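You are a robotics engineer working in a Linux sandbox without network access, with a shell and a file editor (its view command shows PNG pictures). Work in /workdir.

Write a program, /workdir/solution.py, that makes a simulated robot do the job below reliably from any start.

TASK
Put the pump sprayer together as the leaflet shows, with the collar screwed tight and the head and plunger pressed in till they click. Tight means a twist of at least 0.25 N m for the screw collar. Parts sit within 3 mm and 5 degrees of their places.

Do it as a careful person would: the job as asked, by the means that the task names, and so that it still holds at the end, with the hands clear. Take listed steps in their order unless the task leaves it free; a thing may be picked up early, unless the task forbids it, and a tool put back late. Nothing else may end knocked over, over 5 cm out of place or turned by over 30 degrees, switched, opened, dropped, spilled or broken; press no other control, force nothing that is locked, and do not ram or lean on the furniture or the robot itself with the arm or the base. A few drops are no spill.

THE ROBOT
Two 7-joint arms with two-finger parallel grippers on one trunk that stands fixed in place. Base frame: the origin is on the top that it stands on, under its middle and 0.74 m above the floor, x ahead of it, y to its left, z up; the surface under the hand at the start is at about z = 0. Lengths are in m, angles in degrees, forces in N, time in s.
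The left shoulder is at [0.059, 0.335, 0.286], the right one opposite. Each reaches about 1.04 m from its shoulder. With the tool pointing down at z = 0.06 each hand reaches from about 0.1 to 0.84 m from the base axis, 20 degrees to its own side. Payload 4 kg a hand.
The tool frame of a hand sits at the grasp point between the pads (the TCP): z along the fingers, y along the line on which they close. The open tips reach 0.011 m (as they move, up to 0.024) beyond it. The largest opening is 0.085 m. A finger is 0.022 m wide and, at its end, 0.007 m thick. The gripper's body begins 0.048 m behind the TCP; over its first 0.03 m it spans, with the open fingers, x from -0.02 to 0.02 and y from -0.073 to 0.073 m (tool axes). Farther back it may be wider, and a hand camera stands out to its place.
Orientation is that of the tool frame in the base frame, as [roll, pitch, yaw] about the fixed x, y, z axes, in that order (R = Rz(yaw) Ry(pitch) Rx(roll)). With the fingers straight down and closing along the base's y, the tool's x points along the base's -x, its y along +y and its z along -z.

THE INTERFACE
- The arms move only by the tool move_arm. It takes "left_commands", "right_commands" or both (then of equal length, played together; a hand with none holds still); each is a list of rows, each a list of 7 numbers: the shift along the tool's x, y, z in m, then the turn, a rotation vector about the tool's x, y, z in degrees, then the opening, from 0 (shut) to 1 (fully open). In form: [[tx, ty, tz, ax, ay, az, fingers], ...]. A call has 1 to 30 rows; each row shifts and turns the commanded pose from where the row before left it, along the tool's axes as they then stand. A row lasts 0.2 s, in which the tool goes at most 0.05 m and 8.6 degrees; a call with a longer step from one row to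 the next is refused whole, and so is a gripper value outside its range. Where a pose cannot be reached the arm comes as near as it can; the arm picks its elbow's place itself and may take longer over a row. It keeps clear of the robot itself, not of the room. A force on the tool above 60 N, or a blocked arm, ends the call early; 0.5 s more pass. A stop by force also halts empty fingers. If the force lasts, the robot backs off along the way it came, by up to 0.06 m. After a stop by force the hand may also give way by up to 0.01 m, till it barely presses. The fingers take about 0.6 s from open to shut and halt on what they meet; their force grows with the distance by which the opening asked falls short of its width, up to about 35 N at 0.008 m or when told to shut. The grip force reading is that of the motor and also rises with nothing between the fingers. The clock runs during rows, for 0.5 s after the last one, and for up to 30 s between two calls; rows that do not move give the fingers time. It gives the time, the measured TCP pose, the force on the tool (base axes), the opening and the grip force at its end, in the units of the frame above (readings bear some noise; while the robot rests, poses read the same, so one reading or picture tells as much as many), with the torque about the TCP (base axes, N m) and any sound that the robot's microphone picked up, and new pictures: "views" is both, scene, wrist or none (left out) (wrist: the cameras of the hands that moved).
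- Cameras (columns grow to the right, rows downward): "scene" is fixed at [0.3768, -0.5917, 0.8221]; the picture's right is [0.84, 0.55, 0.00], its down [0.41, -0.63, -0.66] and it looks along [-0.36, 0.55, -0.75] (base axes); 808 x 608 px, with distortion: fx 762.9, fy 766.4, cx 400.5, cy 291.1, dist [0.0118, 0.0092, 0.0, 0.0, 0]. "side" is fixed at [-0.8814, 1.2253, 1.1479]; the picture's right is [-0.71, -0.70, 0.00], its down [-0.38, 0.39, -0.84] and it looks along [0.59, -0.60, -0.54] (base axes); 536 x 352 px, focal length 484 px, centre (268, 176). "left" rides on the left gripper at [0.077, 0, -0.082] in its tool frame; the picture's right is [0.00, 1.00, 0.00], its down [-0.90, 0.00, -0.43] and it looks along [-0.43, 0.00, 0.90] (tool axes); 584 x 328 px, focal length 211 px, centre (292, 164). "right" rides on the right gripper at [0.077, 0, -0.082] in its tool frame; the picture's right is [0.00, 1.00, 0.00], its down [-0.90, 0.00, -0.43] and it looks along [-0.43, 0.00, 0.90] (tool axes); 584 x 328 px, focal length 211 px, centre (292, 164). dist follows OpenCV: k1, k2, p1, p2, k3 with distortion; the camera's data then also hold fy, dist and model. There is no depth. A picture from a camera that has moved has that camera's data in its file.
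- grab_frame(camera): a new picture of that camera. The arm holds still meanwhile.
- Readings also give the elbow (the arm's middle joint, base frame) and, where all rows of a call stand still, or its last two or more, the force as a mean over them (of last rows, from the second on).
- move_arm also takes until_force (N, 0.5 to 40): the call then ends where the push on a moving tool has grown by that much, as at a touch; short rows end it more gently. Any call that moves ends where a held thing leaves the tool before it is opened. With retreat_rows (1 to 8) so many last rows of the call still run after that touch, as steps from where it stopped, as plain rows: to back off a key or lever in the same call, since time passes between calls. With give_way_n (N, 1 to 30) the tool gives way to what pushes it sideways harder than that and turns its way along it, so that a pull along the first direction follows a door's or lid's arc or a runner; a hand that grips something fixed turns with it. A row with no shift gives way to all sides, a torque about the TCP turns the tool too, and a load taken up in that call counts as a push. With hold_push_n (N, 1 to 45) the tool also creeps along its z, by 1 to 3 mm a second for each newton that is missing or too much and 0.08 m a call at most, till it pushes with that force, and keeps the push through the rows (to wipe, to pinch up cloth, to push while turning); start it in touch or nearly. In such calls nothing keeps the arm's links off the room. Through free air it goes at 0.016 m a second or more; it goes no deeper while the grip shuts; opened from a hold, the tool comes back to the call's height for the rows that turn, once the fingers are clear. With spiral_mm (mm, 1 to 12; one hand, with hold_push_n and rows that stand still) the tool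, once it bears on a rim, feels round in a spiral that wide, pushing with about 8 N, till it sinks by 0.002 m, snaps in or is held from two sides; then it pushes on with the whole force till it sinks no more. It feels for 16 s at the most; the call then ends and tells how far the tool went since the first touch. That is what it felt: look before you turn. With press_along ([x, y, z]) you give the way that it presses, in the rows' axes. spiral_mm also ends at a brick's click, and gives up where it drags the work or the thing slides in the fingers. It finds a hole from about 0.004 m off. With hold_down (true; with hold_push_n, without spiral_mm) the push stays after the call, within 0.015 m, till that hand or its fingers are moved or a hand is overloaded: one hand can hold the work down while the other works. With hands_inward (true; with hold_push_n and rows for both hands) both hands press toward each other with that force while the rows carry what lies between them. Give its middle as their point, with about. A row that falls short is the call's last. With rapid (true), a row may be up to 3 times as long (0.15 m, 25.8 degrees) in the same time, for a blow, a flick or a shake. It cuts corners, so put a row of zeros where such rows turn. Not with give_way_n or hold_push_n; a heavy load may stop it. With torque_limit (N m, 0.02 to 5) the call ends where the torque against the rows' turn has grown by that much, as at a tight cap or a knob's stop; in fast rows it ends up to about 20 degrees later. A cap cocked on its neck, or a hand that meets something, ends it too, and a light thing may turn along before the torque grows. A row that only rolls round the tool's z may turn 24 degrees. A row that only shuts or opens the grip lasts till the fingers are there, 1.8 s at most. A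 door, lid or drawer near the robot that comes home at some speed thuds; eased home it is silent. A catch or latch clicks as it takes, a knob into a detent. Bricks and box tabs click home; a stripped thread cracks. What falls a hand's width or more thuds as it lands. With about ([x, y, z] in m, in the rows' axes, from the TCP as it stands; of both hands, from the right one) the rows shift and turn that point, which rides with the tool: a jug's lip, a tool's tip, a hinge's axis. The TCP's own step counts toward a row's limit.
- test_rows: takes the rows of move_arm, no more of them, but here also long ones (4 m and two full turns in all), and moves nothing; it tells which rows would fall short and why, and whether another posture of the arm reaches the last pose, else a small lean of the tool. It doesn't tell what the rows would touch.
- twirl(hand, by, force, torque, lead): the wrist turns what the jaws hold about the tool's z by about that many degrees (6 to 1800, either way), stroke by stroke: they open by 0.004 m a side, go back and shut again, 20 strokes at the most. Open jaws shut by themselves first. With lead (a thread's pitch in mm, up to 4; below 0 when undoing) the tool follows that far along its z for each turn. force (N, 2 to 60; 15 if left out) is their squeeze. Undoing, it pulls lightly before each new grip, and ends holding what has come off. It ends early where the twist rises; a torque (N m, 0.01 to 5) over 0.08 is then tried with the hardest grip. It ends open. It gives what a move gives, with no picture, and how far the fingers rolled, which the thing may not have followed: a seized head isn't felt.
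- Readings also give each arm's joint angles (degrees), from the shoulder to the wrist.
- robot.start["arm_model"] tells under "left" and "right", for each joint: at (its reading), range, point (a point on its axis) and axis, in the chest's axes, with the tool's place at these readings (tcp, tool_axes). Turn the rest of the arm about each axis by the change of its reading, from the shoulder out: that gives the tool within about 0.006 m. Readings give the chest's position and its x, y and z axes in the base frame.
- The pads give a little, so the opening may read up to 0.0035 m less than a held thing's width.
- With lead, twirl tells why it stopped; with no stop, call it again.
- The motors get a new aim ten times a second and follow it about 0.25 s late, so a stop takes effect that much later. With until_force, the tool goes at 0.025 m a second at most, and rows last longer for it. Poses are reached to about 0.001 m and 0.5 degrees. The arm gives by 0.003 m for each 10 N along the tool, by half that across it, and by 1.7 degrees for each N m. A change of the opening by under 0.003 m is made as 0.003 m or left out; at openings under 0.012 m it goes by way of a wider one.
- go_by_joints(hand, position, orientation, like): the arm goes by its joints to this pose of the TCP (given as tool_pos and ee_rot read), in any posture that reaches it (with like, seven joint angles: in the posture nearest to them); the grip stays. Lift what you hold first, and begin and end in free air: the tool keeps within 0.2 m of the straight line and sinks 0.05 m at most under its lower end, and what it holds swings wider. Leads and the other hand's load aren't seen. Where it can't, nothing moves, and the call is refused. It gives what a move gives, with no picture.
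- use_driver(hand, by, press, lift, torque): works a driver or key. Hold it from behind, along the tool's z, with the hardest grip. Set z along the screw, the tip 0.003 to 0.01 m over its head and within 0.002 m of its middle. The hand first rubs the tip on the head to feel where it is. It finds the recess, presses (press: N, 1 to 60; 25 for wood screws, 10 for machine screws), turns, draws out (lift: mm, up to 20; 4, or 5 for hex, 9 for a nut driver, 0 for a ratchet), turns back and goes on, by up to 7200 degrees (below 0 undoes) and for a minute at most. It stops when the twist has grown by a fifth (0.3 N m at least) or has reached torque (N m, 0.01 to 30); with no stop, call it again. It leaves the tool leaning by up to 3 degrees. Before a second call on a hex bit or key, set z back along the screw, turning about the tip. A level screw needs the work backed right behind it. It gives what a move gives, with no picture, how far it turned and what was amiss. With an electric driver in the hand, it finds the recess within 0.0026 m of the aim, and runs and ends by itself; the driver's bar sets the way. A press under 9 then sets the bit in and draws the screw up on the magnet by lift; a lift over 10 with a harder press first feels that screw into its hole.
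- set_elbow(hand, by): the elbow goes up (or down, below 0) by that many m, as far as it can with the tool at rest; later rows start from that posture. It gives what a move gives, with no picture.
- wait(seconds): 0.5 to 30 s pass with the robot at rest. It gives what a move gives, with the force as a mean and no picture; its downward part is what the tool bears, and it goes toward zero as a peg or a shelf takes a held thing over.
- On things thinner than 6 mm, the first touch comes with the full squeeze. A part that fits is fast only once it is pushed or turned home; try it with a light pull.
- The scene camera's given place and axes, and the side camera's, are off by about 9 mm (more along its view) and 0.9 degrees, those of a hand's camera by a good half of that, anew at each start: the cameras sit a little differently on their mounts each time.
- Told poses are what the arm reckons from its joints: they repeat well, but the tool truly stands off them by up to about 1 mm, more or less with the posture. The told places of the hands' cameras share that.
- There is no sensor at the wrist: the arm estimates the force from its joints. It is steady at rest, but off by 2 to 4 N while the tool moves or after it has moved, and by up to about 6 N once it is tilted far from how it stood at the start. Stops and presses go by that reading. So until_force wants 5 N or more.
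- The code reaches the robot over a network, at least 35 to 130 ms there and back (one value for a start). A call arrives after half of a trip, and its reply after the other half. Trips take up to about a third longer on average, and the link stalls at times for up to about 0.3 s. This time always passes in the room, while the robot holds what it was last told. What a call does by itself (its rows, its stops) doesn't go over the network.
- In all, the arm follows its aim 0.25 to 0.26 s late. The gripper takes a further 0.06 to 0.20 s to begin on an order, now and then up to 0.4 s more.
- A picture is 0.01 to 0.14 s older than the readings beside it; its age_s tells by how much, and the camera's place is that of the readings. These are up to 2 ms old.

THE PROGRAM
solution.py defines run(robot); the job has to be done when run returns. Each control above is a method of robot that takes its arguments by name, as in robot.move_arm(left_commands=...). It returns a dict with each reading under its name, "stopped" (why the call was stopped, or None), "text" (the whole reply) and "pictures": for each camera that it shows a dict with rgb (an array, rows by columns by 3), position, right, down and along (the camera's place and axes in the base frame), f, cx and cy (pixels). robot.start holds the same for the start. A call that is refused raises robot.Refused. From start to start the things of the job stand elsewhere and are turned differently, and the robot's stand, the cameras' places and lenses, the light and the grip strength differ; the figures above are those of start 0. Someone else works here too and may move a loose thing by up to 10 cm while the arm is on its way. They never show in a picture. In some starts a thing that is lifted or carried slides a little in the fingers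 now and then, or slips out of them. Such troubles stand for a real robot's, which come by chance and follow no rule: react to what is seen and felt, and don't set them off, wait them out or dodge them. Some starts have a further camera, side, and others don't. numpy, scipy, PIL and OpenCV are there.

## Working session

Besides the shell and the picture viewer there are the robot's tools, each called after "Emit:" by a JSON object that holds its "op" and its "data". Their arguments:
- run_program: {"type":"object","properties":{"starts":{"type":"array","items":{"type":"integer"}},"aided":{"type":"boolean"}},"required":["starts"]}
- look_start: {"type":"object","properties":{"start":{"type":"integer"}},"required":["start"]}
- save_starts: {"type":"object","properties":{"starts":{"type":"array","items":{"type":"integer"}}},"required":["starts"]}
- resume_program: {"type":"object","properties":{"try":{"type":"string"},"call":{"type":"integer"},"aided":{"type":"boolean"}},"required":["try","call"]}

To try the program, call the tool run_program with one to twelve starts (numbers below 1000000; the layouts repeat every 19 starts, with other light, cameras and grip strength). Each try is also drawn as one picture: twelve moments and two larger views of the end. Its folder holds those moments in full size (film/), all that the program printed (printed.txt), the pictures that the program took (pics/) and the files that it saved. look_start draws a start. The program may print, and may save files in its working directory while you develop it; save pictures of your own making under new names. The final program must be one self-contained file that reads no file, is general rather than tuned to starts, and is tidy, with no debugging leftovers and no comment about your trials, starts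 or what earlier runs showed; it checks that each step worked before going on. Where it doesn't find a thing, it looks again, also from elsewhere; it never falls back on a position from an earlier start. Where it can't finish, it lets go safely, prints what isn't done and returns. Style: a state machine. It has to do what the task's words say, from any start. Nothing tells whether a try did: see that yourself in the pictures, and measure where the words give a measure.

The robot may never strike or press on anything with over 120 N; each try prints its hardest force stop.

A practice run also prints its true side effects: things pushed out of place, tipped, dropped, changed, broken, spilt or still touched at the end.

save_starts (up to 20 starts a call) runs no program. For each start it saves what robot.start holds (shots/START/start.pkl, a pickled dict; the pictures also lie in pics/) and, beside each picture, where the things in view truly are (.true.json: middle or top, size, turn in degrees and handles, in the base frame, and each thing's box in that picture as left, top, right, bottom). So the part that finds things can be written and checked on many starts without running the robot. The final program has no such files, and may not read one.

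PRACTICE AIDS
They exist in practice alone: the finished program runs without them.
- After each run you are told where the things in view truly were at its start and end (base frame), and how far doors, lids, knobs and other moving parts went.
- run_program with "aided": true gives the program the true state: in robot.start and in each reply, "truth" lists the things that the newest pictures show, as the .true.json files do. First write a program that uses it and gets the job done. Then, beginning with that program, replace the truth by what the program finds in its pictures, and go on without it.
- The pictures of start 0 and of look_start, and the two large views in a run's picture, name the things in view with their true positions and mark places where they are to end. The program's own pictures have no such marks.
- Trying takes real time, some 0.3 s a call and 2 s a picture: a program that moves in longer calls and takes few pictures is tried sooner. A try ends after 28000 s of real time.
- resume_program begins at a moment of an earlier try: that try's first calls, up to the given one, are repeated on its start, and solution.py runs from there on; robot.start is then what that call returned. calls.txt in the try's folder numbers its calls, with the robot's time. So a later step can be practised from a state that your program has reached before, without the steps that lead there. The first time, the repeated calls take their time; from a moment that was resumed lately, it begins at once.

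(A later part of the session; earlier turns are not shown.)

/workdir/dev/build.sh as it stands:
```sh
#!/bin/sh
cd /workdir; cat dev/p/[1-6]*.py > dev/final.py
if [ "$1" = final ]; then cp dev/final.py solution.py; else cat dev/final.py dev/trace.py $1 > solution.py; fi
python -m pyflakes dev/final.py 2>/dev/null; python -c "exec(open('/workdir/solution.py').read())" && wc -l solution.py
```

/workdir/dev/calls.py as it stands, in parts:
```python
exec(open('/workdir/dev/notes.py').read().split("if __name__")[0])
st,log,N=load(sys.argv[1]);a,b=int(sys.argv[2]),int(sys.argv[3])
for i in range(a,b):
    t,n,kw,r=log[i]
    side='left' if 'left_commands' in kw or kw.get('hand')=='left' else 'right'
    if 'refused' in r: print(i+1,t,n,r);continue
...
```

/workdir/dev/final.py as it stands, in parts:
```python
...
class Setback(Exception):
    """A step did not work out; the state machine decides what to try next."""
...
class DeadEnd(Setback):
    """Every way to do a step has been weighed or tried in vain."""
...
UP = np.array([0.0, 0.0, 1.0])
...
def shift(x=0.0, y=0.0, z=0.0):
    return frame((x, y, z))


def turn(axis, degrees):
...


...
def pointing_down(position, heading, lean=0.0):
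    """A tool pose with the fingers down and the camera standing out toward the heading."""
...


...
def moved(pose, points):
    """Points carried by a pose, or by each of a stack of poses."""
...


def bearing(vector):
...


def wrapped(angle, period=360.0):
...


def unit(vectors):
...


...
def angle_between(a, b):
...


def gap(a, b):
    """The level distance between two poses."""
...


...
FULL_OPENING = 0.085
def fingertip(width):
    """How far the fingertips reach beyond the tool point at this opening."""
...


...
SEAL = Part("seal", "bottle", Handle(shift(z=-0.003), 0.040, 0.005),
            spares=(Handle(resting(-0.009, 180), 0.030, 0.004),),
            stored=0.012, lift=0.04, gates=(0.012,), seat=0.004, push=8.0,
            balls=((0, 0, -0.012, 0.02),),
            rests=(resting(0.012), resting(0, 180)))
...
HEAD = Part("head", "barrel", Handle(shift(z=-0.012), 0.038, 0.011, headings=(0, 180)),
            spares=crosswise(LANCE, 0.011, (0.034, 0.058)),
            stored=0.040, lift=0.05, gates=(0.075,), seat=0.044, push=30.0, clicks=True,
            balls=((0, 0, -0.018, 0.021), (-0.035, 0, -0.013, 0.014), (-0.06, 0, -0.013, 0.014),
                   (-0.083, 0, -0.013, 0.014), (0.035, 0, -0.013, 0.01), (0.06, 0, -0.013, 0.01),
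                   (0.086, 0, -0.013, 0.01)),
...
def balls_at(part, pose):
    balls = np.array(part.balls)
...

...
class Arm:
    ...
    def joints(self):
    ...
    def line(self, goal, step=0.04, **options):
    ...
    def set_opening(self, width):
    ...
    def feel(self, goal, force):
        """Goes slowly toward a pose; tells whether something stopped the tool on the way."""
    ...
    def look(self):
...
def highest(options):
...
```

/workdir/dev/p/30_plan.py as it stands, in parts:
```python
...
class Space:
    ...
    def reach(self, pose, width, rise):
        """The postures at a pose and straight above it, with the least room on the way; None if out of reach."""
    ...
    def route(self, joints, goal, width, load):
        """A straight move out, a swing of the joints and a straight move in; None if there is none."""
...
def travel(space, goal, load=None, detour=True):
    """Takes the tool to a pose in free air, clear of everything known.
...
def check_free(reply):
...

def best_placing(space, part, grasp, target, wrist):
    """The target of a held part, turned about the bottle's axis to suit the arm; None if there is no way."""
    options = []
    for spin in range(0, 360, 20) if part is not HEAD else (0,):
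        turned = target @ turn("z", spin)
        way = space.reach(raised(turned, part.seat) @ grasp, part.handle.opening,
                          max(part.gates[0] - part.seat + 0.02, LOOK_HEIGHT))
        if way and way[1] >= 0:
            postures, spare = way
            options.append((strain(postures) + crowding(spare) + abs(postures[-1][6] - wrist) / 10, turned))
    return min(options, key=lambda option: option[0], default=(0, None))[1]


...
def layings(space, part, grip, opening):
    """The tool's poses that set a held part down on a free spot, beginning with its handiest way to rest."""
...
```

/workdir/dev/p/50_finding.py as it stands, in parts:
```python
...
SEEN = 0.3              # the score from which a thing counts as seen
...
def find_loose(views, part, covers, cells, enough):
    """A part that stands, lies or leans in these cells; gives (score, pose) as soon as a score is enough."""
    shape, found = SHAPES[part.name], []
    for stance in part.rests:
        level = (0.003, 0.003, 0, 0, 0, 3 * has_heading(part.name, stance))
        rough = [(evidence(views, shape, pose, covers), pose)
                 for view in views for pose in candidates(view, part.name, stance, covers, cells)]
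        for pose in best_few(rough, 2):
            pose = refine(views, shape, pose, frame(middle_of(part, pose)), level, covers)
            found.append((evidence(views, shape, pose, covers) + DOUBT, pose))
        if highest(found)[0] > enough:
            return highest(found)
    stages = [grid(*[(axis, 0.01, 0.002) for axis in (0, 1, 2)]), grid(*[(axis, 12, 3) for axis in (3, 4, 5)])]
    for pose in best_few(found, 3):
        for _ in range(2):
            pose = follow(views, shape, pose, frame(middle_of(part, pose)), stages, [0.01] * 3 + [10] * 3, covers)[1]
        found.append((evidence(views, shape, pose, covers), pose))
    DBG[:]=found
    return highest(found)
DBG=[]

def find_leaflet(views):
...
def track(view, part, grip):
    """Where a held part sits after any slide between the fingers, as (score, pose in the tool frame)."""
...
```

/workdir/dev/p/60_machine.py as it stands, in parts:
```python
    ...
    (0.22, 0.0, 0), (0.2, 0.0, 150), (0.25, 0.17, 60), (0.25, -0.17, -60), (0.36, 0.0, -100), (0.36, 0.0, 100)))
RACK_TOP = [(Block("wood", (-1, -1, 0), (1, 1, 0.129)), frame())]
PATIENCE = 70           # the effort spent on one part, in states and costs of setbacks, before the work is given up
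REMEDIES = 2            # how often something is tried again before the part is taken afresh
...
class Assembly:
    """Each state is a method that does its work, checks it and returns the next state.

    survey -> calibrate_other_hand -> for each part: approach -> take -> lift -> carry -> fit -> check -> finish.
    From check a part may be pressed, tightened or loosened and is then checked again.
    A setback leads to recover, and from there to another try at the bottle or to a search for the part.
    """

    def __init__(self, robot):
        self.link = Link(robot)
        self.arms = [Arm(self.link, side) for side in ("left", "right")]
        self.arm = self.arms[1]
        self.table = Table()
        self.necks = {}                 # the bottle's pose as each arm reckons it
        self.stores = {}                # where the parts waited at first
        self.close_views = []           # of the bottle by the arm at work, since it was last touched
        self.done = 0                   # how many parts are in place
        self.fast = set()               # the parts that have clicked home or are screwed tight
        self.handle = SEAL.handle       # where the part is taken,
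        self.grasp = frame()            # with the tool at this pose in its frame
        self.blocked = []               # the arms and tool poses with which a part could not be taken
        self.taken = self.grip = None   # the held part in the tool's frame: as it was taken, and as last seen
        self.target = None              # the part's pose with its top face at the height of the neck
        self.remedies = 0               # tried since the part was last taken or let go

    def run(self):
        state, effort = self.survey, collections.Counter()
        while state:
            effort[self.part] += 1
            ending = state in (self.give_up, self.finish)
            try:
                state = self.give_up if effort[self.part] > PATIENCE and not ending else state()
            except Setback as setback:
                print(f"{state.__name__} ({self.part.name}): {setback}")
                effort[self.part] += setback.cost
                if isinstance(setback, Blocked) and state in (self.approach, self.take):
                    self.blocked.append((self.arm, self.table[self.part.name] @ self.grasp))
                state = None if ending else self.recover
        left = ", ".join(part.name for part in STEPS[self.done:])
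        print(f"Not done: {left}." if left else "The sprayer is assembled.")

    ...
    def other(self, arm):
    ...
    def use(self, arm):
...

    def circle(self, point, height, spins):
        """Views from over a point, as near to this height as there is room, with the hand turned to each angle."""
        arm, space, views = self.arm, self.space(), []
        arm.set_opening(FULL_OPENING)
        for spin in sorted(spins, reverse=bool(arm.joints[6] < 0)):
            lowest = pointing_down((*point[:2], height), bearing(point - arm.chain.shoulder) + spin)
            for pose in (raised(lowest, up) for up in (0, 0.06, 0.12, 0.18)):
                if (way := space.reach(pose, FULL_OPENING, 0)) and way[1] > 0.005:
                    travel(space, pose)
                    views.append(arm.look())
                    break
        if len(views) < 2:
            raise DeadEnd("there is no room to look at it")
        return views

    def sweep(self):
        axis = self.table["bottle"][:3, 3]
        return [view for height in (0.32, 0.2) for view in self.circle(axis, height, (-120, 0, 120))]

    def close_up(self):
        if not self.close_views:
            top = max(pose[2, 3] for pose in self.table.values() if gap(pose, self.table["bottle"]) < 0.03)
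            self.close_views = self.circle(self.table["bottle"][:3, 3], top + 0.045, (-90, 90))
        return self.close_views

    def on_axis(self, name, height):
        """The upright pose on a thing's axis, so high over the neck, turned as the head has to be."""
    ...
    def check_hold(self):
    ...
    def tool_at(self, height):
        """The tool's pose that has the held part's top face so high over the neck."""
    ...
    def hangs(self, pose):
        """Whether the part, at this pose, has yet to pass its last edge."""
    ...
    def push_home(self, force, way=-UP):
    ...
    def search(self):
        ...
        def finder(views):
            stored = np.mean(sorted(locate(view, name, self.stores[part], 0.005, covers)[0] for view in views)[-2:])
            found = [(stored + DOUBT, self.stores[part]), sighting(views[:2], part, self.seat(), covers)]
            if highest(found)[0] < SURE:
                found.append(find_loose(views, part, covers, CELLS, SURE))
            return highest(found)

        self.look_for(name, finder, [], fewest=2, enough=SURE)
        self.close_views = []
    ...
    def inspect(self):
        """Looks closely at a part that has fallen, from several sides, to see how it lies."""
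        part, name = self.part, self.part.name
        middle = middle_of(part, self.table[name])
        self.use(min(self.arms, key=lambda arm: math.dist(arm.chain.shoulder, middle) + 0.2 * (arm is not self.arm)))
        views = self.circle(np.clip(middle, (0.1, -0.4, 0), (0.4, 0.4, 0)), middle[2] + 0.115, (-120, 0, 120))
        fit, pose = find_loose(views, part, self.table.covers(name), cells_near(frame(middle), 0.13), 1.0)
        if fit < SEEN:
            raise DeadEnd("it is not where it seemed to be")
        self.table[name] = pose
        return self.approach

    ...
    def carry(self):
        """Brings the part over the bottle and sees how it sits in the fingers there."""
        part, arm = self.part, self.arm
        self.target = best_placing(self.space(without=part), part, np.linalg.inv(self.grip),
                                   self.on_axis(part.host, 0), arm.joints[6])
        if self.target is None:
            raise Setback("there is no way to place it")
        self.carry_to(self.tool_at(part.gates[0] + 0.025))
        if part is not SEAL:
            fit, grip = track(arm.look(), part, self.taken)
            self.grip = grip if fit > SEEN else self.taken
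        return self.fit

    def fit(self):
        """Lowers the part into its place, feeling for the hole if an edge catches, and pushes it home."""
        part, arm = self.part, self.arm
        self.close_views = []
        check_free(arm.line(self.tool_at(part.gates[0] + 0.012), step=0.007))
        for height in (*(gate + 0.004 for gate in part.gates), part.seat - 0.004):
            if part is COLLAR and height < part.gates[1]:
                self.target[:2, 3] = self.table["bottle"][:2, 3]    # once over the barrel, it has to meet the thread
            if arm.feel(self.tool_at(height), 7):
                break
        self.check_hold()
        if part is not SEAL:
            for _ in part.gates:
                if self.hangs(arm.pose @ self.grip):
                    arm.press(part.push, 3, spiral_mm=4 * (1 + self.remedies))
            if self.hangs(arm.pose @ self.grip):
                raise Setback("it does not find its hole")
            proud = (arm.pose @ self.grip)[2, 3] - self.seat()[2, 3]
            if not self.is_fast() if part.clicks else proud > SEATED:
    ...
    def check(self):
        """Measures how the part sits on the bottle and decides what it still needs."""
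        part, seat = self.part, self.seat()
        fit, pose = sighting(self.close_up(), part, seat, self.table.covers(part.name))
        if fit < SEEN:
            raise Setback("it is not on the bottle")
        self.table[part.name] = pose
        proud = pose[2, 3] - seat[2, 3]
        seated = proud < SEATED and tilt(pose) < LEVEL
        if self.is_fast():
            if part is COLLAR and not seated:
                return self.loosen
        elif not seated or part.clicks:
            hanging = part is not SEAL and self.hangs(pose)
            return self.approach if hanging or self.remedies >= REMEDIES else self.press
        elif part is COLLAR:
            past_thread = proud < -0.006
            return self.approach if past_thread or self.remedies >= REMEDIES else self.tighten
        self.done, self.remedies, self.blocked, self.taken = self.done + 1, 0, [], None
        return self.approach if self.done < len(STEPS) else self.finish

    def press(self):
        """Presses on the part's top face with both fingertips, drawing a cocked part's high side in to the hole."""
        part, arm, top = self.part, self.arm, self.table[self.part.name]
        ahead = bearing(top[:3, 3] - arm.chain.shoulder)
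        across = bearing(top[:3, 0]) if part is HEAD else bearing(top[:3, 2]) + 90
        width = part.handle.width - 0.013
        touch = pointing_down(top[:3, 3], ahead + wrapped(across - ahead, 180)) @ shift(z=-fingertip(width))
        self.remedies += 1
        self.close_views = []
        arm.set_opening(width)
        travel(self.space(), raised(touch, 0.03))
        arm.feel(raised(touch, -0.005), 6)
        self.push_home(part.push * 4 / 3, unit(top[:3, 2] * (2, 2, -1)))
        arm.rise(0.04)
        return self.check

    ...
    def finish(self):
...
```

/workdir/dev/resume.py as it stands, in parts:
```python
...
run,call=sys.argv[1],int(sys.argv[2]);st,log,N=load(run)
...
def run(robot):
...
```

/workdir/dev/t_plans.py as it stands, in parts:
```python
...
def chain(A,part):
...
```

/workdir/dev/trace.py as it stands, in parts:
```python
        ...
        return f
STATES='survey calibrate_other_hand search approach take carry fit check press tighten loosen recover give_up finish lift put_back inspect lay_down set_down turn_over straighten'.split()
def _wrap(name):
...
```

```bash
cd /workdir; cp -r dev/p dev/p_v2; python - <<'E'
p='/workdir/dev/p/60_machine.py';s=open(p).read()
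def rep(a,b):
    global s
    assert s.count(a)==1,(s.count(a),a)
    s=s.replace(a,b)
rep('''    survey -> calibrate_other_hand -> for each part: approach -> take -> lift -> carry -> fit -> check -> finish.
    From check a part may be pressed, tightened or loosened and is then checked again.
    A setback leads to recover, and from there to another try at the bottle or to a search for the part.
''','''    survey -> calibrate_other_hand -> (approach -> take -> lift -> carry -> aim -> fit -> check) per part -> finish.
    From check a part may go to press, tighten or loosen and is then checked again.
    A setback leads to recover, and from there to another try at the bottle, to put_back or to a search for the part.
    A fallen part goes through inspect, and through lay_down if it lies so that it cannot be put in at once.
    When the patience is spent, give_up frees the hand and the work ends.
''')
rep('''    def circle(self, point, height, spins):
        """Views from over a point, as near to this height as there is room, with the hand turned to each angle."""
        arm, space, views = self.arm, self.space(), []
        arm.set_opening(FULL_OPENING)
        for spin in sorted(spins, reverse=bool(arm.joints[6] < 0)):
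            lowest = pointing_down((*point[:2], height), bearing(point - arm.chain.shoulder) + spin)
            for pose in (raised(lowest, up) for up in (0, 0.06, 0.12, 0.18)):
                if (way := space.reach(pose, FULL_OPENING, 0)) and way[1] > 0.005:
                    travel(space, pose)
                    views.append(arm.look())
                    break
        if len(views) < 2:
            raise DeadEnd("there is no room to look at it")
        return views

    def sweep(self):
        axis = self.table["bottle"][:3, 3]
        return [view for height in (0.32, 0.2) for view in self.circle(axis, height, (-120, 0, 120))]

    def close_up(self):
        if not self.close_views:
            top = max(pose[2, 3] for pose in self.table.values() if gap(pose, self.table["bottle"]) < 0.03)
            self.close_views = self.circle(self.table["bottle"][:3, 3], top + 0.045, (-90, 90))
        return self.close_views
''','''    def look_round(self, point, spins):
        """Views from over a point, with the hand turned to each of these angles."""
        space, views = self.space(), []
        poses = viewpoints(space, point, spins)
        if len(poses) < 2:
            raise DeadEnd("there is no room to look at it")
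        self.arm.set_opening(FULL_OPENING)
        for pose in poses:
            travel(space, pose)
            views.append(self.arm.look())
        return views

    def sweep(self):
        axis = self.table["bottle"][:2, 3]
        return [view for height in (0.32, 0.2) for view in self.look_round((*axis, height), ALL_SIDES)]

    def close_up(self):
        if not self.close_views:
            top = max(pose[2, 3] for pose in self.table.values() if gap(pose, self.table["bottle"]) < 0.03)
            self.close_views = self.look_round((*self.table["bottle"][:2, 3], top + 0.045), (-90, 90))
        return self.close_views
''')
rep('''        self.use(min(self.arms, key=lambda arm: math.dist(arm.chain.shoulder, middle) + 0.2 * (arm is not self.arm)))
        views = self.circle(np.clip(middle, (0.1, -0.4, 0), (0.4, 0.4, 0)), middle[2] + 0.115, (-120, 0, 120))
''','''        over = np.clip(middle, (0.1, -0.4, 0), (0.4, 0.4, 1)) + 0.115 * UP
        self.use(max((self.arm, self.other(self.arm)), key=lambda arm: len(viewpoints(self.space(arm), over, ALL_SIDES))))
        views = self.look_round(over, ALL_SIDES)
''')
rep('''        arm = self.arm
        ways = layings(self.space(without=self.part), self.part, self.grip, self.handle.opening)
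        goals = list(itertools.islice(ways, 16))
''','''        arm, space, load = self.arm, self.space(without=self.part), balls_at(self.part, self.grip)
        ways = itertools.islice(layings(space, self.part, self.grip, self.handle.opening), 16)
        goals = [goal for goal in ways if space.route(arm.joints, raised(goal, 0.04), arm.width, load)]
''')
rep('''            self.grip = grip if fit > SEEN else self.taken
        return self.fit

    def fit(self):
        """Lowers the part into its place, feeling for the hole if an edge catches, and pushes it home."""
        part, arm = self.part, self.arm
        self.close_views = []
        check_free(arm.line(self.tool_at(part.gates[0] + 0.012), step=0.007))
        for height in (*(gate + 0.004 for gate in part.gates), part.seat - 0.004):
''','''            self.grip = grip if fit > SEEN else self.taken
        return self.aim

    def aim(self):
        """Brings the part to just over its hole; one that takes a hard push must be seen to be still in line."""
        part, arm = self.part, self.arm
        self.close_views = []
        check_free(arm.line(self.tool_at(part.gates[0] + 0.012), step=0.007))
        arm.feel(self.tool_at(part.gates[0] + 0.004), 7)
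        self.check_hold()
        if part.clicks and self.remedies < REMEDIES:
            fit, grip = track(arm.look(), part, self.grip)
            if fit > SEEN and (angle_between(grip, self.grip) > 1.5 or gap(grip, self.grip) > 0.0015):
                raise Setback("it has slid in the fingers")
        return self.fit

    def fit(self):
        """Lowers the part into its place, feeling for the hole if an edge catches, and pushes it home."""
        part, arm = self.part, self.arm
        for height in (*(gate + 0.004 for gate in part.gates[1:]), part.seat - 0.004):
''')
rep('''        elif not seated or part.clicks:
            hanging = part is not SEAL and self.hangs(pose)
            return self.approach if hanging or self.remedies >= REMEDIES else self.press
''','''        elif part is not SEAL and self.hangs(pose):
            return self.approach
        elif part.clicks:               # it sticks by now, so a pull on it would lift the bottle
            return self.press if self.remedies < 2 * REMEDIES else self.give_up
        elif not seated:
            return self.press if self.remedies < REMEDIES else self.approach
''')
rep('''        """Presses on the part's top face with both fingertips, drawing a cocked part's high side in to the hole."""
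        part, arm, top = self.part, self.arm, self.table[self.part.name]
        ahead = bearing(top[:3, 3] - arm.chain.shoulder)
        across = bearing(top[:3, 0]) if part is HEAD else bearing(top[:3, 2]) + 90
        width = part.handle.width - 0.013
        touch = pointing_down(top[:3, 3], ahead + wrapped(across - ahead, 180)) @ shift(z=-fingertip(width))
''','''        """Presses on the part's top face with both fingertips, drawing a cocked part's high side in to the hole.

        A head that is jammed with its nozzle up or down is levered level, with shut fingers on its high end.
        """
        part, arm, top = self.part, self.arm, self.table[self.part.name]
        spot, width, way = top[:3, 3], part.handle.width - 0.013, unit(top[:3, 2] * (2, 2, -1))
        across = bearing(top[:3, 0]) if part is HEAD else bearing(top[:3, 2]) + 90
        if part is HEAD and abs(top[2, 0]) > math.sin(math.radians(1.5)):
            spot = moved(top, (0.036, 0, -0.005) if top[2, 0] > 0 else (-0.019, 0, 0))
            width, way, across = 0.0, -UP, across + 90
        ahead = bearing(spot - arm.chain.shoulder)
        touch = pointing_down(spot, ahead + wrapped(across - ahead, 180)) @ shift(z=-fingertip(width))
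''')
rep('''        self.push_home(part.push * 4 / 3, unit(top[:3, 2] * (2, 2, -1)))''','''        self.push_home(part.push * 4 / 3, way)''')
rep('''RACK_TOP = ''','''ALL_SIDES = (-120, 0, 120)
RACK_TOP = ''')
open(p,'w').write(s)

p='/workdir/dev/p/30_plan.py';s=open(p).read()
rep('''def best_placing(''','''def viewpoints(space, point, spins):
    """Tool poses at a point, or as little above it as there is room, with the hand turned to each angle."""
    arm, found = space.arm, []
    for spin in sorted(spins, reverse=bool(arm.joints[6] < 0)):
        lowest = pointing_down(point, bearing(point - arm.chain.shoulder) + spin)
        for pose in (raised(lowest, up) for up in (0, 0.06, 0.12, 0.18)):
            if (way := space.reach(pose, FULL_OPENING, 0)) and way[1] > 0.005:
                found.append(pose)
                break
    return found


def best_placing(''')
open(p,'w').write(s)
p='/workdir/dev/p/50_finding.py';s=open(p).read()
rep('''    DBG[:]=found
    return highest(found)
DBG=[]
''','''    return highest(found)

''')
open(p,'w').write(s)
E
sed -i 's/take carry fit/take carry aim fit/' dev/trace.py; dev/build.sh; awk 'length>120{print FILENAME": "FNR": "length}' dev/p/*.py; grep -n "circle(" dev/p/6*.py
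```

```text
1735 solution.py
dev/p/60_machine.py: 249: 122
```

```bash
cd /workdir; python - <<'E'
p='/workdir/dev/p/60_machine.py';s=open(p).read()
a='''        self.use(max((self.arm, self.other(self.arm)), key=lambda arm: len(viewpoints(self.space(arm), over, ALL_SIDES))))
'''
b='''        arms = (self.arm, self.other(self.arm))
        self.use(max(arms, key=lambda arm: len(viewpoints(self.space(arm), over, ALL_SIDES))))
'''
assert a in s;s=s.replace(a,b)
a='''    def run(self):
        state, effort = self.survey, collections.Counter()
'''
assert a in s
open(p,'w').write(s)
E
cat > /tmp/g.py <<'E'
def go(A,spy,say):
    A.target=A.on_axis(A.part.host,0);A.survey=A.aim;A.run()
E
python dev/resume.py 025_start208 195 /tmp/g.py
```

```text
1759 solution.py
```

Emit:
{"op": "resume_program", "data": {"try": "025_start208", "call": 195, "aided": true}}

```text
start 208: the program ran to its end; ended at 717 s after 43 calls; force stops 0; side effects: none; picture: runs/027_start208/film.png
truly, at the start (base frame, m): neck seal middle [0.039, 0.197, 0.006], turned -101.0 degrees; pump barrel middle [0.23, 0.27, 0.092], turned -90.0 degrees; screw collar middle [0.089, -0.16, 0.011], turned -78.0 degrees; sprayer head middle [0.25, -0.248, 0.025], turned -90.0 degrees; pump plunger middle [0.23, 0.21, 0.099], turned -90.0 degrees; sprayer leaflet middle [0.453, 0.074, 0.133], turned -109.0 degrees; sprayer bottle middle [0.21, 0.0, 0.069], turned -90.0 degrees; glass polish tub middle [0.58, 0.52, 0.045], turned -72.0 degrees
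truly, at the end (base frame, m): neck seal middle [0.21, 0.0, 0.127], turned -133.0 degrees; pump barrel middle [0.21, 0.001, 0.095], turned -93.0 degrees; screw collar middle [0.21, -0.001, 0.13], turned -52.0 degrees; sprayer head middle [0.21, 0.003, 0.156], turned -90.0 degrees; pump plunger middle [0.21, 0.001, 0.142], turned -120.0 degrees; glass polish tub middle [0.58, 0.52, 0.045], turned -72.0 degrees
aim (head): it has slid in the fingers
The sprayer is assembled.
```

```bash
cd /workdir; cat > /tmp/g.py <<'E'
def go(A,spy,say):
    A.target=A.on_axis(A.part.host,0);A.remedies=2;A.survey=A.aim;A.run()
E
python dev/resume.py 025_start208 195 /tmp/g.py
```

```text
1759 solution.py
```

Emit:
{"op": "resume_program", "data": {"try": "025_start208", "call": 195, "aided": true}}

```text
start 208: the program ran to its end; ended at 719 s after 36 calls; force stops 0; side effects: none; picture: runs/028_start208/film.png
truly, at the start (base frame, m): neck seal middle [0.039, 0.197, 0.006], turned -101.0 degrees; pump barrel middle [0.23, 0.27, 0.092], turned -90.0 degrees; screw collar middle [0.089, -0.16, 0.011], turned -78.0 degrees; sprayer head middle [0.25, -0.248, 0.025], turned -90.0 degrees; pump plunger middle [0.23, 0.21, 0.099], turned -90.0 degrees; sprayer leaflet middle [0.453, 0.074, 0.133], turned -109.0 degrees; sprayer bottle middle [0.21, 0.0, 0.069], turned -90.0 degrees; glass polish tub middle [0.58, 0.52, 0.045], turned -72.0 degrees
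truly, at the end (base frame, m): screw collar middle [0.21, 0.0, 0.13], turned -52.0 degrees; sprayer head middle [0.209, 0.003, 0.156], turned -90.0 degrees; pump plunger middle [0.209, 0.001, 0.142], turned -125.0 degrees; glass polish tub middle [0.58, 0.52, 0.045], turned -72.0 degrees
The sprayer is assembled.
```

```bash
cd /workdir; python dev/notes.py 028_start208; cat > /tmp/g.py <<'E'
def go(A,spy,say):
    A.target=A.on_axis(A.part.host,0);A.remedies=2
    A.grip=A.grip@shift(z=-0.02)@turn('y',-6.5)@shift(z=0.02)
    A.survey=A.aim;A.run()
E
python dev/resume.py 025_start208 195 /tmp/g.py
```

```text
2 620s cpu0 l head aim est [0.21  0.004 0.193] t0 err [ 0.   0.  -0.3] t0 
6 626s cpu0 l head fit est [0.21  0.002 0.153] t0 
11 644s cpu2 l head check est [0.21  0.004 0.155] t1 err [-0.1  1.  -0.6] t1 0.81 
14 654s cpu2 l plunger approach est [0.23  0.211 0.099] t0 err [-0.3  0.8  0. ] t0 0.77 
18 659s cpu0 l plunger take est [0.23  0.21  0.099] t0 
21 678s cpu0 l plunger lift est [0.23  0.211 0.209] t0 err [ 0.8  0.7 -0.9] t1 
23 681s cpu1 l plunger carry est [0.21  0.003 0.257] t0 err [ 0.7  0.6 -0.7] t1 0.81 
26 684s cpu0 l plunger aim est [0.21  0.003 0.236] t0 err [ 1.1  0.6 -0. ] t1 0.85 
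30 694s cpu0 l plunger fit est [0.21  0.001 0.141] t1 
35 713s cpu1 l plunger check est [0.209 0.002 0.142] t0 err [ 0.3  1.5 -0.1] t0 1.04 
36 719s cpu0 l plunger finish est [0.209 0.002 0.142] t0 err [ 0.3  1.5 -0.1] t0 
1761 solution.py
```

Emit:
{"op": "resume_program", "data": {"try": "025_start208", "call": 195, "aided": true}}

```text
start 208: the program ran to its end; ended at 792 s after 59 calls; force stops 0; side effects: none; picture: runs/029_start208/film.png
truly, at the start (base frame, m): neck seal middle [0.039, 0.197, 0.006], turned -101.0 degrees; pump barrel middle [0.23, 0.27, 0.092], turned -90.0 degrees; screw collar middle [0.089, -0.16, 0.011], turned -78.0 degrees; sprayer head middle [0.25, -0.248, 0.025], turned -90.0 degrees; pump plunger middle [0.23, 0.21, 0.099], turned -90.0 degrees; sprayer leaflet middle [0.453, 0.074, 0.133], turned -109.0 degrees; sprayer bottle middle [0.21, 0.0, 0.069], turned -90.0 degrees; glass polish tub middle [0.58, 0.52, 0.045], turned -72.0 degrees
truly, at the end (base frame, m): pump barrel middle [0.21, 0.0, 0.095], turned -93.0 degrees; screw collar middle [0.21, -0.001, 0.13], turned -52.0 degrees; sprayer head middle [0.21, 0.003, 0.169], turned -91.0 degrees; pump plunger middle [0.23, 0.21, 0.099], turned -90.0 degrees; glass polish tub middle [0.58, 0.52, 0.045], turned -72.0 degrees
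Not done: head, plunger.
```

```bash
cd /workdir; python dev/notes.py 029_start208; python dev/calls.py 029_start208 0 30 head | cut -c1-220
```

```text
2 620s cpu0 l head aim est [0.209 0.004 0.192] t0 err [ 0.2 -1.  -0. ] t6 
9 633s cpu0 l head fit est [0.21  0.001 0.157] t1 
14 650s cpu3 l head check est [0.21  0.005 0.171] t10 err [ 0.2  0.8 -1.2] t10 0.78 
21 665s cpu0 l head press est [0.21  0.005 0.171] t10 
26 680s cpu3 l head check est [0.21  0.004 0.168] t9 err [-0.   1.5 -0.9] t9 0.79 
31 699s cpu0 l head press est [0.21  0.004 0.168] t9 
36 714s cpu3 l head check est [0.21  0.004 0.168] t8 err [ 0.1  1.3 -0.8] t9 0.77 
41 732s cpu0 l head press est [0.21  0.004 0.168] t8 
46 747s cpu3 l head check est [0.21  0.004 0.168] t9 err [ 0.1  1.2 -0.5] t9 0.8 
51 766s cpu0 l head press est [0.21  0.004 0.168] t9 
56 781s cpu3 l head check est [0.21  0.004 0.168] t9 err [ 0.3  1.2 -0.7] t9 0.8 
58 786s cpu0 l head give_up est [0.21  0.004 0.168] t9 err [ 0.3  1.2 -0.7] t9 
59 792s cpu0 l head finish est [0.21  0.004 0.168] t9 err [ 0.3  1.2 -0.7] t9 
1 head:aim move_arm {} 618.6 [0.2095, 0.0042, 0.2158] [1.0, -0.2, -0.6] [0.14, 0.09, 0.13]   [('sprayer ', [0.209, 0.004, 0.2], 6)]
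2 head:aim move_arm {'until_force': 7} 619.6 [0.2092, 0.0046, 0.2073] [-1.6, -1.0, 0.0] [0.28, -0.04, 0.16]   [('sprayer ', [0.209, 0.005, 0.192], 6)]
3 head:fit move_arm {'until_force': 7} 621.3 [0.2098, 0.004, 0.1917] [-0.4, 0.0, 0.3] [0.24, 0.11, 0.19] stopped in row 6 (left hand): the force on the too  [('sprayer ', [0.21, 0.004, 0.176], 7)]
4 head:fit move_arm {'hold_push_n': 30.0} 623.5 [0.21, 0.0023, 0.1789] [-2.7, 3.2, 21.4] [0.15, 0.3, 0.18]   [('sprayer ', [0.21, 0.004, 0.172], 10)]
5 head:fit move_arm {'hold_push_n': 30.0} 625.6 [0.21, 0.002, 0.1745] [-4.1, 3.7, 28.4] [-0.07, 0.35, 0.19]   [('sprayer ', [0.21, 0.004, 0.171], 10)]
6 head:fit move_arm {'hold_push_n': 30.0} 627.8 [0.2101, 0.0017, 0.1729] [-4.5, 3.1, 30.2] [0.11, 0.34, 0.28]   [('sprayer ', [0.21, 0.004, 0.171], 10)]
7 head:fit move_arm {'hold_push_n': 30.0} 630.0 [0.2102, 0.0016, 0.1725] [-3.7, 2.5, 29.0] [0.19, 0.42, 0.29]   [('sprayer ', [0.21, 0.004, 0.171], 10)]
8 head:fit move_arm {} 632.3 [0.2101, 0.0018, 0.1728] [1.0, -0.8, 0.7] [0.16, 0.11, 0.08]   [('sprayer ', [0.21, 0.004, 0.172], 10)]
9 head:fit move_arm {} 633.4 [0.2101, 0.0041, 0.2184] [0.6, -2.3, -0.3] [0.37, 0.16, -0.07]   [('sprayer ', [0.21, 0.004, 0.172], 10)]
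10 head:check move_arm {} 634.8 [0.21, 0.0042, 0.2183] [0.6, -2.2, -0.3] [0.36, 0.15, -0.07]   [('sprayer ', [0.21, 0.004, 0.172], 10)]
11 head:check go_by_joints {'hand': 'left'} 638.8 [0.2095, 0.0012, 0.2176] [0.1, -2.0, -1.6] [0.35, 0.06, -0.06]   [('sprayer ', [0.21, 0.004, 0.172], 10)]
12 head:check move_arm {'views': 'wrist'} 639.6 [0.2096, 0.0013, 0.2175] [0.2, -1.9, -0.9] [0.37, 0.09, -0.07]   [('sprayer ', [0.21, 0.004, 0.172], 10)]
13 head:check go_by_joints {'hand': 'left'} 649.5 [0.21, 0.0014, 0.2178] [-0.1, -2.0, -0.8] [0.42, 0.0, 0.1]   [('sprayer ', [0.21, 0.004, 0.172], 10)]
14 head:check move_arm {'views': 'wrist'} 650.3 [0.21, 0.0014, 0.2178] [-0.1, -1.9, -0.8] [0.4, -0.01, 0.09]   [('sprayer ', [0.21, 0.004, 0.172], 10)]
15 head:press move_arm {} 654.4 [0.21, 0.0014, 0.2177] [-0.1, -1.9, -0.8] [0.4, -0.01, 0.09]   [('sprayer ', [0.21, 0.004, 0.172], 10)]
16 head:press move_arm {} 655.2 [0.2096, 0.0005, 0.2582] [1.7, -2.0, -0.3] [0.38, 0.29, -0.1]   [('sprayer ', [0.21, 0.004, 0.172], 10)]
17 head:press go_by_joints {'hand': 'left'} 657.2 [0.2101, -0.0134, 0.2435] [1.6, -0.6, -1.6] [0.28, 0.38, 0.28]   [('sprayer ', [0.21, 0.004, 0.172], 10)]
18 head:press move_arm {'until_force': 6} 659.4 [0.21, -0.0136, 0.2139] [-0.8, -0.1, 2.2] [0.18, -0.01, 0.34] stopped in row 7 (left hand): the force on the too  [('sprayer ', [0.21, 0.004, 0.171], 10)]
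19 head:press move_arm {'hold_push_n': 40.0} 661.5 [0.2099, -0.0146, 0.2111] [-5.8, 6.7, 39.8] [0.48, 0.0, 0.09]   [('sprayer ', [0.21, 0.003, 0.169], 9)]
20 head:press move_arm {'hold_push_n': 40.0} 663.7 [0.2099, -0.0147, 0.211] [-4.8, 6.7, 40.9] [0.39, 0.21, 0.08]   [('sprayer ', [0.21, 0.003, 0.169], 9)]
21 head:press move_arm {} 664.9 [0.2103, -0.0139, 0.2318] [0.0, -0.6, -0.8] [0.22, 0.02, -0.13]   [('sprayer ', [0.21, 0.003, 0.169], 9)]
22 head:check move_arm {} 666.7 [0.2095, -0.0134, 0.2317] [0.1, -0.4, -0.6] [0.12, 0.02, -0.08]   [('sprayer ', [0.21, 0.003, 0.169], 9)]
23 head:check go_by_joints {'hand': 'left'} 668.7 [0.2094, 0.0015, 0.231] [0.6, -1.6, -2.6] [0.28, -0.03, 0.11]   [('sprayer ', [0.21, 0.003, 0.169], 9)]
24 head:check move_arm {'views': 'wrist'} 669.4 [0.2094, 0.0015, 0.231] [0.6, -1.6, -2.6] [0.28, -0.02, 0.11]   [('sprayer ', [0.21, 0.003, 0.169], 9)]
25 head:check go_by_joints {'hand': 'left'} 679.4 [0.2094, 0.0016, 0.2311] [0.7, -0.2, 0.3] [-0.01, 0.19, 0.11]   [('sprayer ', [0.21, 0.003, 0.169], 9)]
26 head:check move_arm {'views': 'wrist'} 680.1 [0.2094, 0.0015, 0.231] [0.6, -0.2, 0.2] [-0.01, 0.19, 0.1]   [('sprayer ', [0.21, 0.003, 0.169], 9)]
27 head:press move_arm {} 684.4 [0.2094, 0.0015, 0.2309] [0.7, -0.2, 0.3] [0.0, 0.19, 0.11]   [('sprayer ', [0.21, 0.003, 0.169], 9)]
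28 head:press go_by_joints {'hand': 'left'} 693.0 [0.2094, -0.0137, 0.2403] [0.4, -0.4, -0.6] [0.13, 0.13, 0.12]   [('sprayer ', [0.21, 0.003, 0.169], 9)]
29 head:press move_arm {'until_force': 6} 695.3 [0.2104, -0.0135, 0.2116] [0.2, 0.6, 0.0] [0.16, -0.06, 0.16] stopped in row 7 (left hand): the force on the too  [('sprayer ', [0.21, 0.003, 0.169], 9)]
30 head:press move_arm {'hold_push_n': 40.0} 697.4 [0.2104, -0.0146, 0.211] [-4.0, 8.0, 39.5] [0.46, 0.1, 0.21]   [('sprayer ', [0.21, 0.003, 0.169], 9)]
```

```bash
cd /workdir; python dev/notes.py 027_start208;  python dev/calls.py 027_start208 0 6 head | cut -c1-220; dev/build.sh
```

```text
3 620s cpu1 l head aim est [0.21  0.004 0.193] t0 err [ 0.2 -0.1  0.2] t3 0.83 it has slid in the fingers
4 623s cpu0 l head recover est [0.21  0.004 0.214] t0 err [ 0.3 -0.5 -0.2] t3 
8 626s cpu1 l head carry est [0.21  0.005 0.212] t3 err [ 0.2  0.2 -0.7] t3 0.86 
11 630s cpu1 l head aim est [0.209 0.004 0.193] t0 err [ 0.1  0.6 -1.3] t1 0.88 
15 638s cpu0 l head fit est [0.21  0.002 0.153] t0 
20 655s cpu2 l head check est [0.209 0.004 0.155] t1 err [-0.6  0.6 -0.8] t0 0.81 
23 666s cpu2 l plunger approach est [0.229 0.211 0.099] t0 err [-0.7  1.1  0. ] t0 0.77 
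27 671s cpu0 l plunger take est [0.23  0.21  0.099] t0 
28 676s cpu0 l plunger lift est [0.23  0.211 0.21 ] t0 err [-0.2  1.1 -0.3] t0 
30 679s cpu0 l plunger carry est [0.209 0.002 0.256] t0 err [ 0.2  0.8 -0.7] t0 0.83 
33 682s cpu0 l plunger aim est [0.21  0.002 0.236] t0 err [ 0.   1.  -1.2] t0 0.86 
37 692s cpu0 l plunger fit est [0.21  0.001 0.14 ] t0 
42 711s cpu1 l plunger check est [0.21  0.002 0.142] t0 err [-0.5  0.7 -0.2] t0 1.03 
43 717s cpu0 l plunger finish est [0.21  0.002 0.142] t0 err [-0.5  0.7 -0.2] t0 
1 head:aim move_arm {} 618.6 [0.209, 0.0015, 0.2156] [1.6, -0.1, -0.7] [0.06, 0.19, 0.31]   [('sprayer ', [0.209, 0.004, 0.2], 3)]
2 head:aim move_arm {'until_force': 7} 619.6 [0.2102, 0.0023, 0.2087] [-1.1, -0.3, -0.4] [0.11, -0.05, 0.17]   [('sprayer ', [0.21, 0.004, 0.193], 3)]
3 head:aim move_arm {'views': 'wrist'} 620.3 [0.2102, 0.0023, 0.2087] [-1.1, -0.3, -0.3] [0.11, -0.05, 0.18]   [('sprayer ', [0.21, 0.004, 0.193], 3)]
4 head:recover move_arm {'until_force': 20} 622.9 [0.2103, 0.0029, 0.2293] [0.4, -1.3, -1.2] [0.32, 0.09, -0.31]   [('sprayer ', [0.21, 0.005, 0.214], 3)]
5 head:carry move_arm {} 623.7 [0.2109, 0.0025, 0.269] [0.8, -1.4, -2.9] [0.29, 0.24, 0.07]   [('sprayer ', [0.211, 0.004, 0.254], 3)]
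6 head:carry go_by_joints {'hand': 'left'} 624.6 [0.2098, 0.0022, 0.2694] [0.3, -0.1, -3.2] [0.13, 0.09, -0.03]   [('sprayer ', [0.21, 0.004, 0.254], 3)]
1736 solution.py
```

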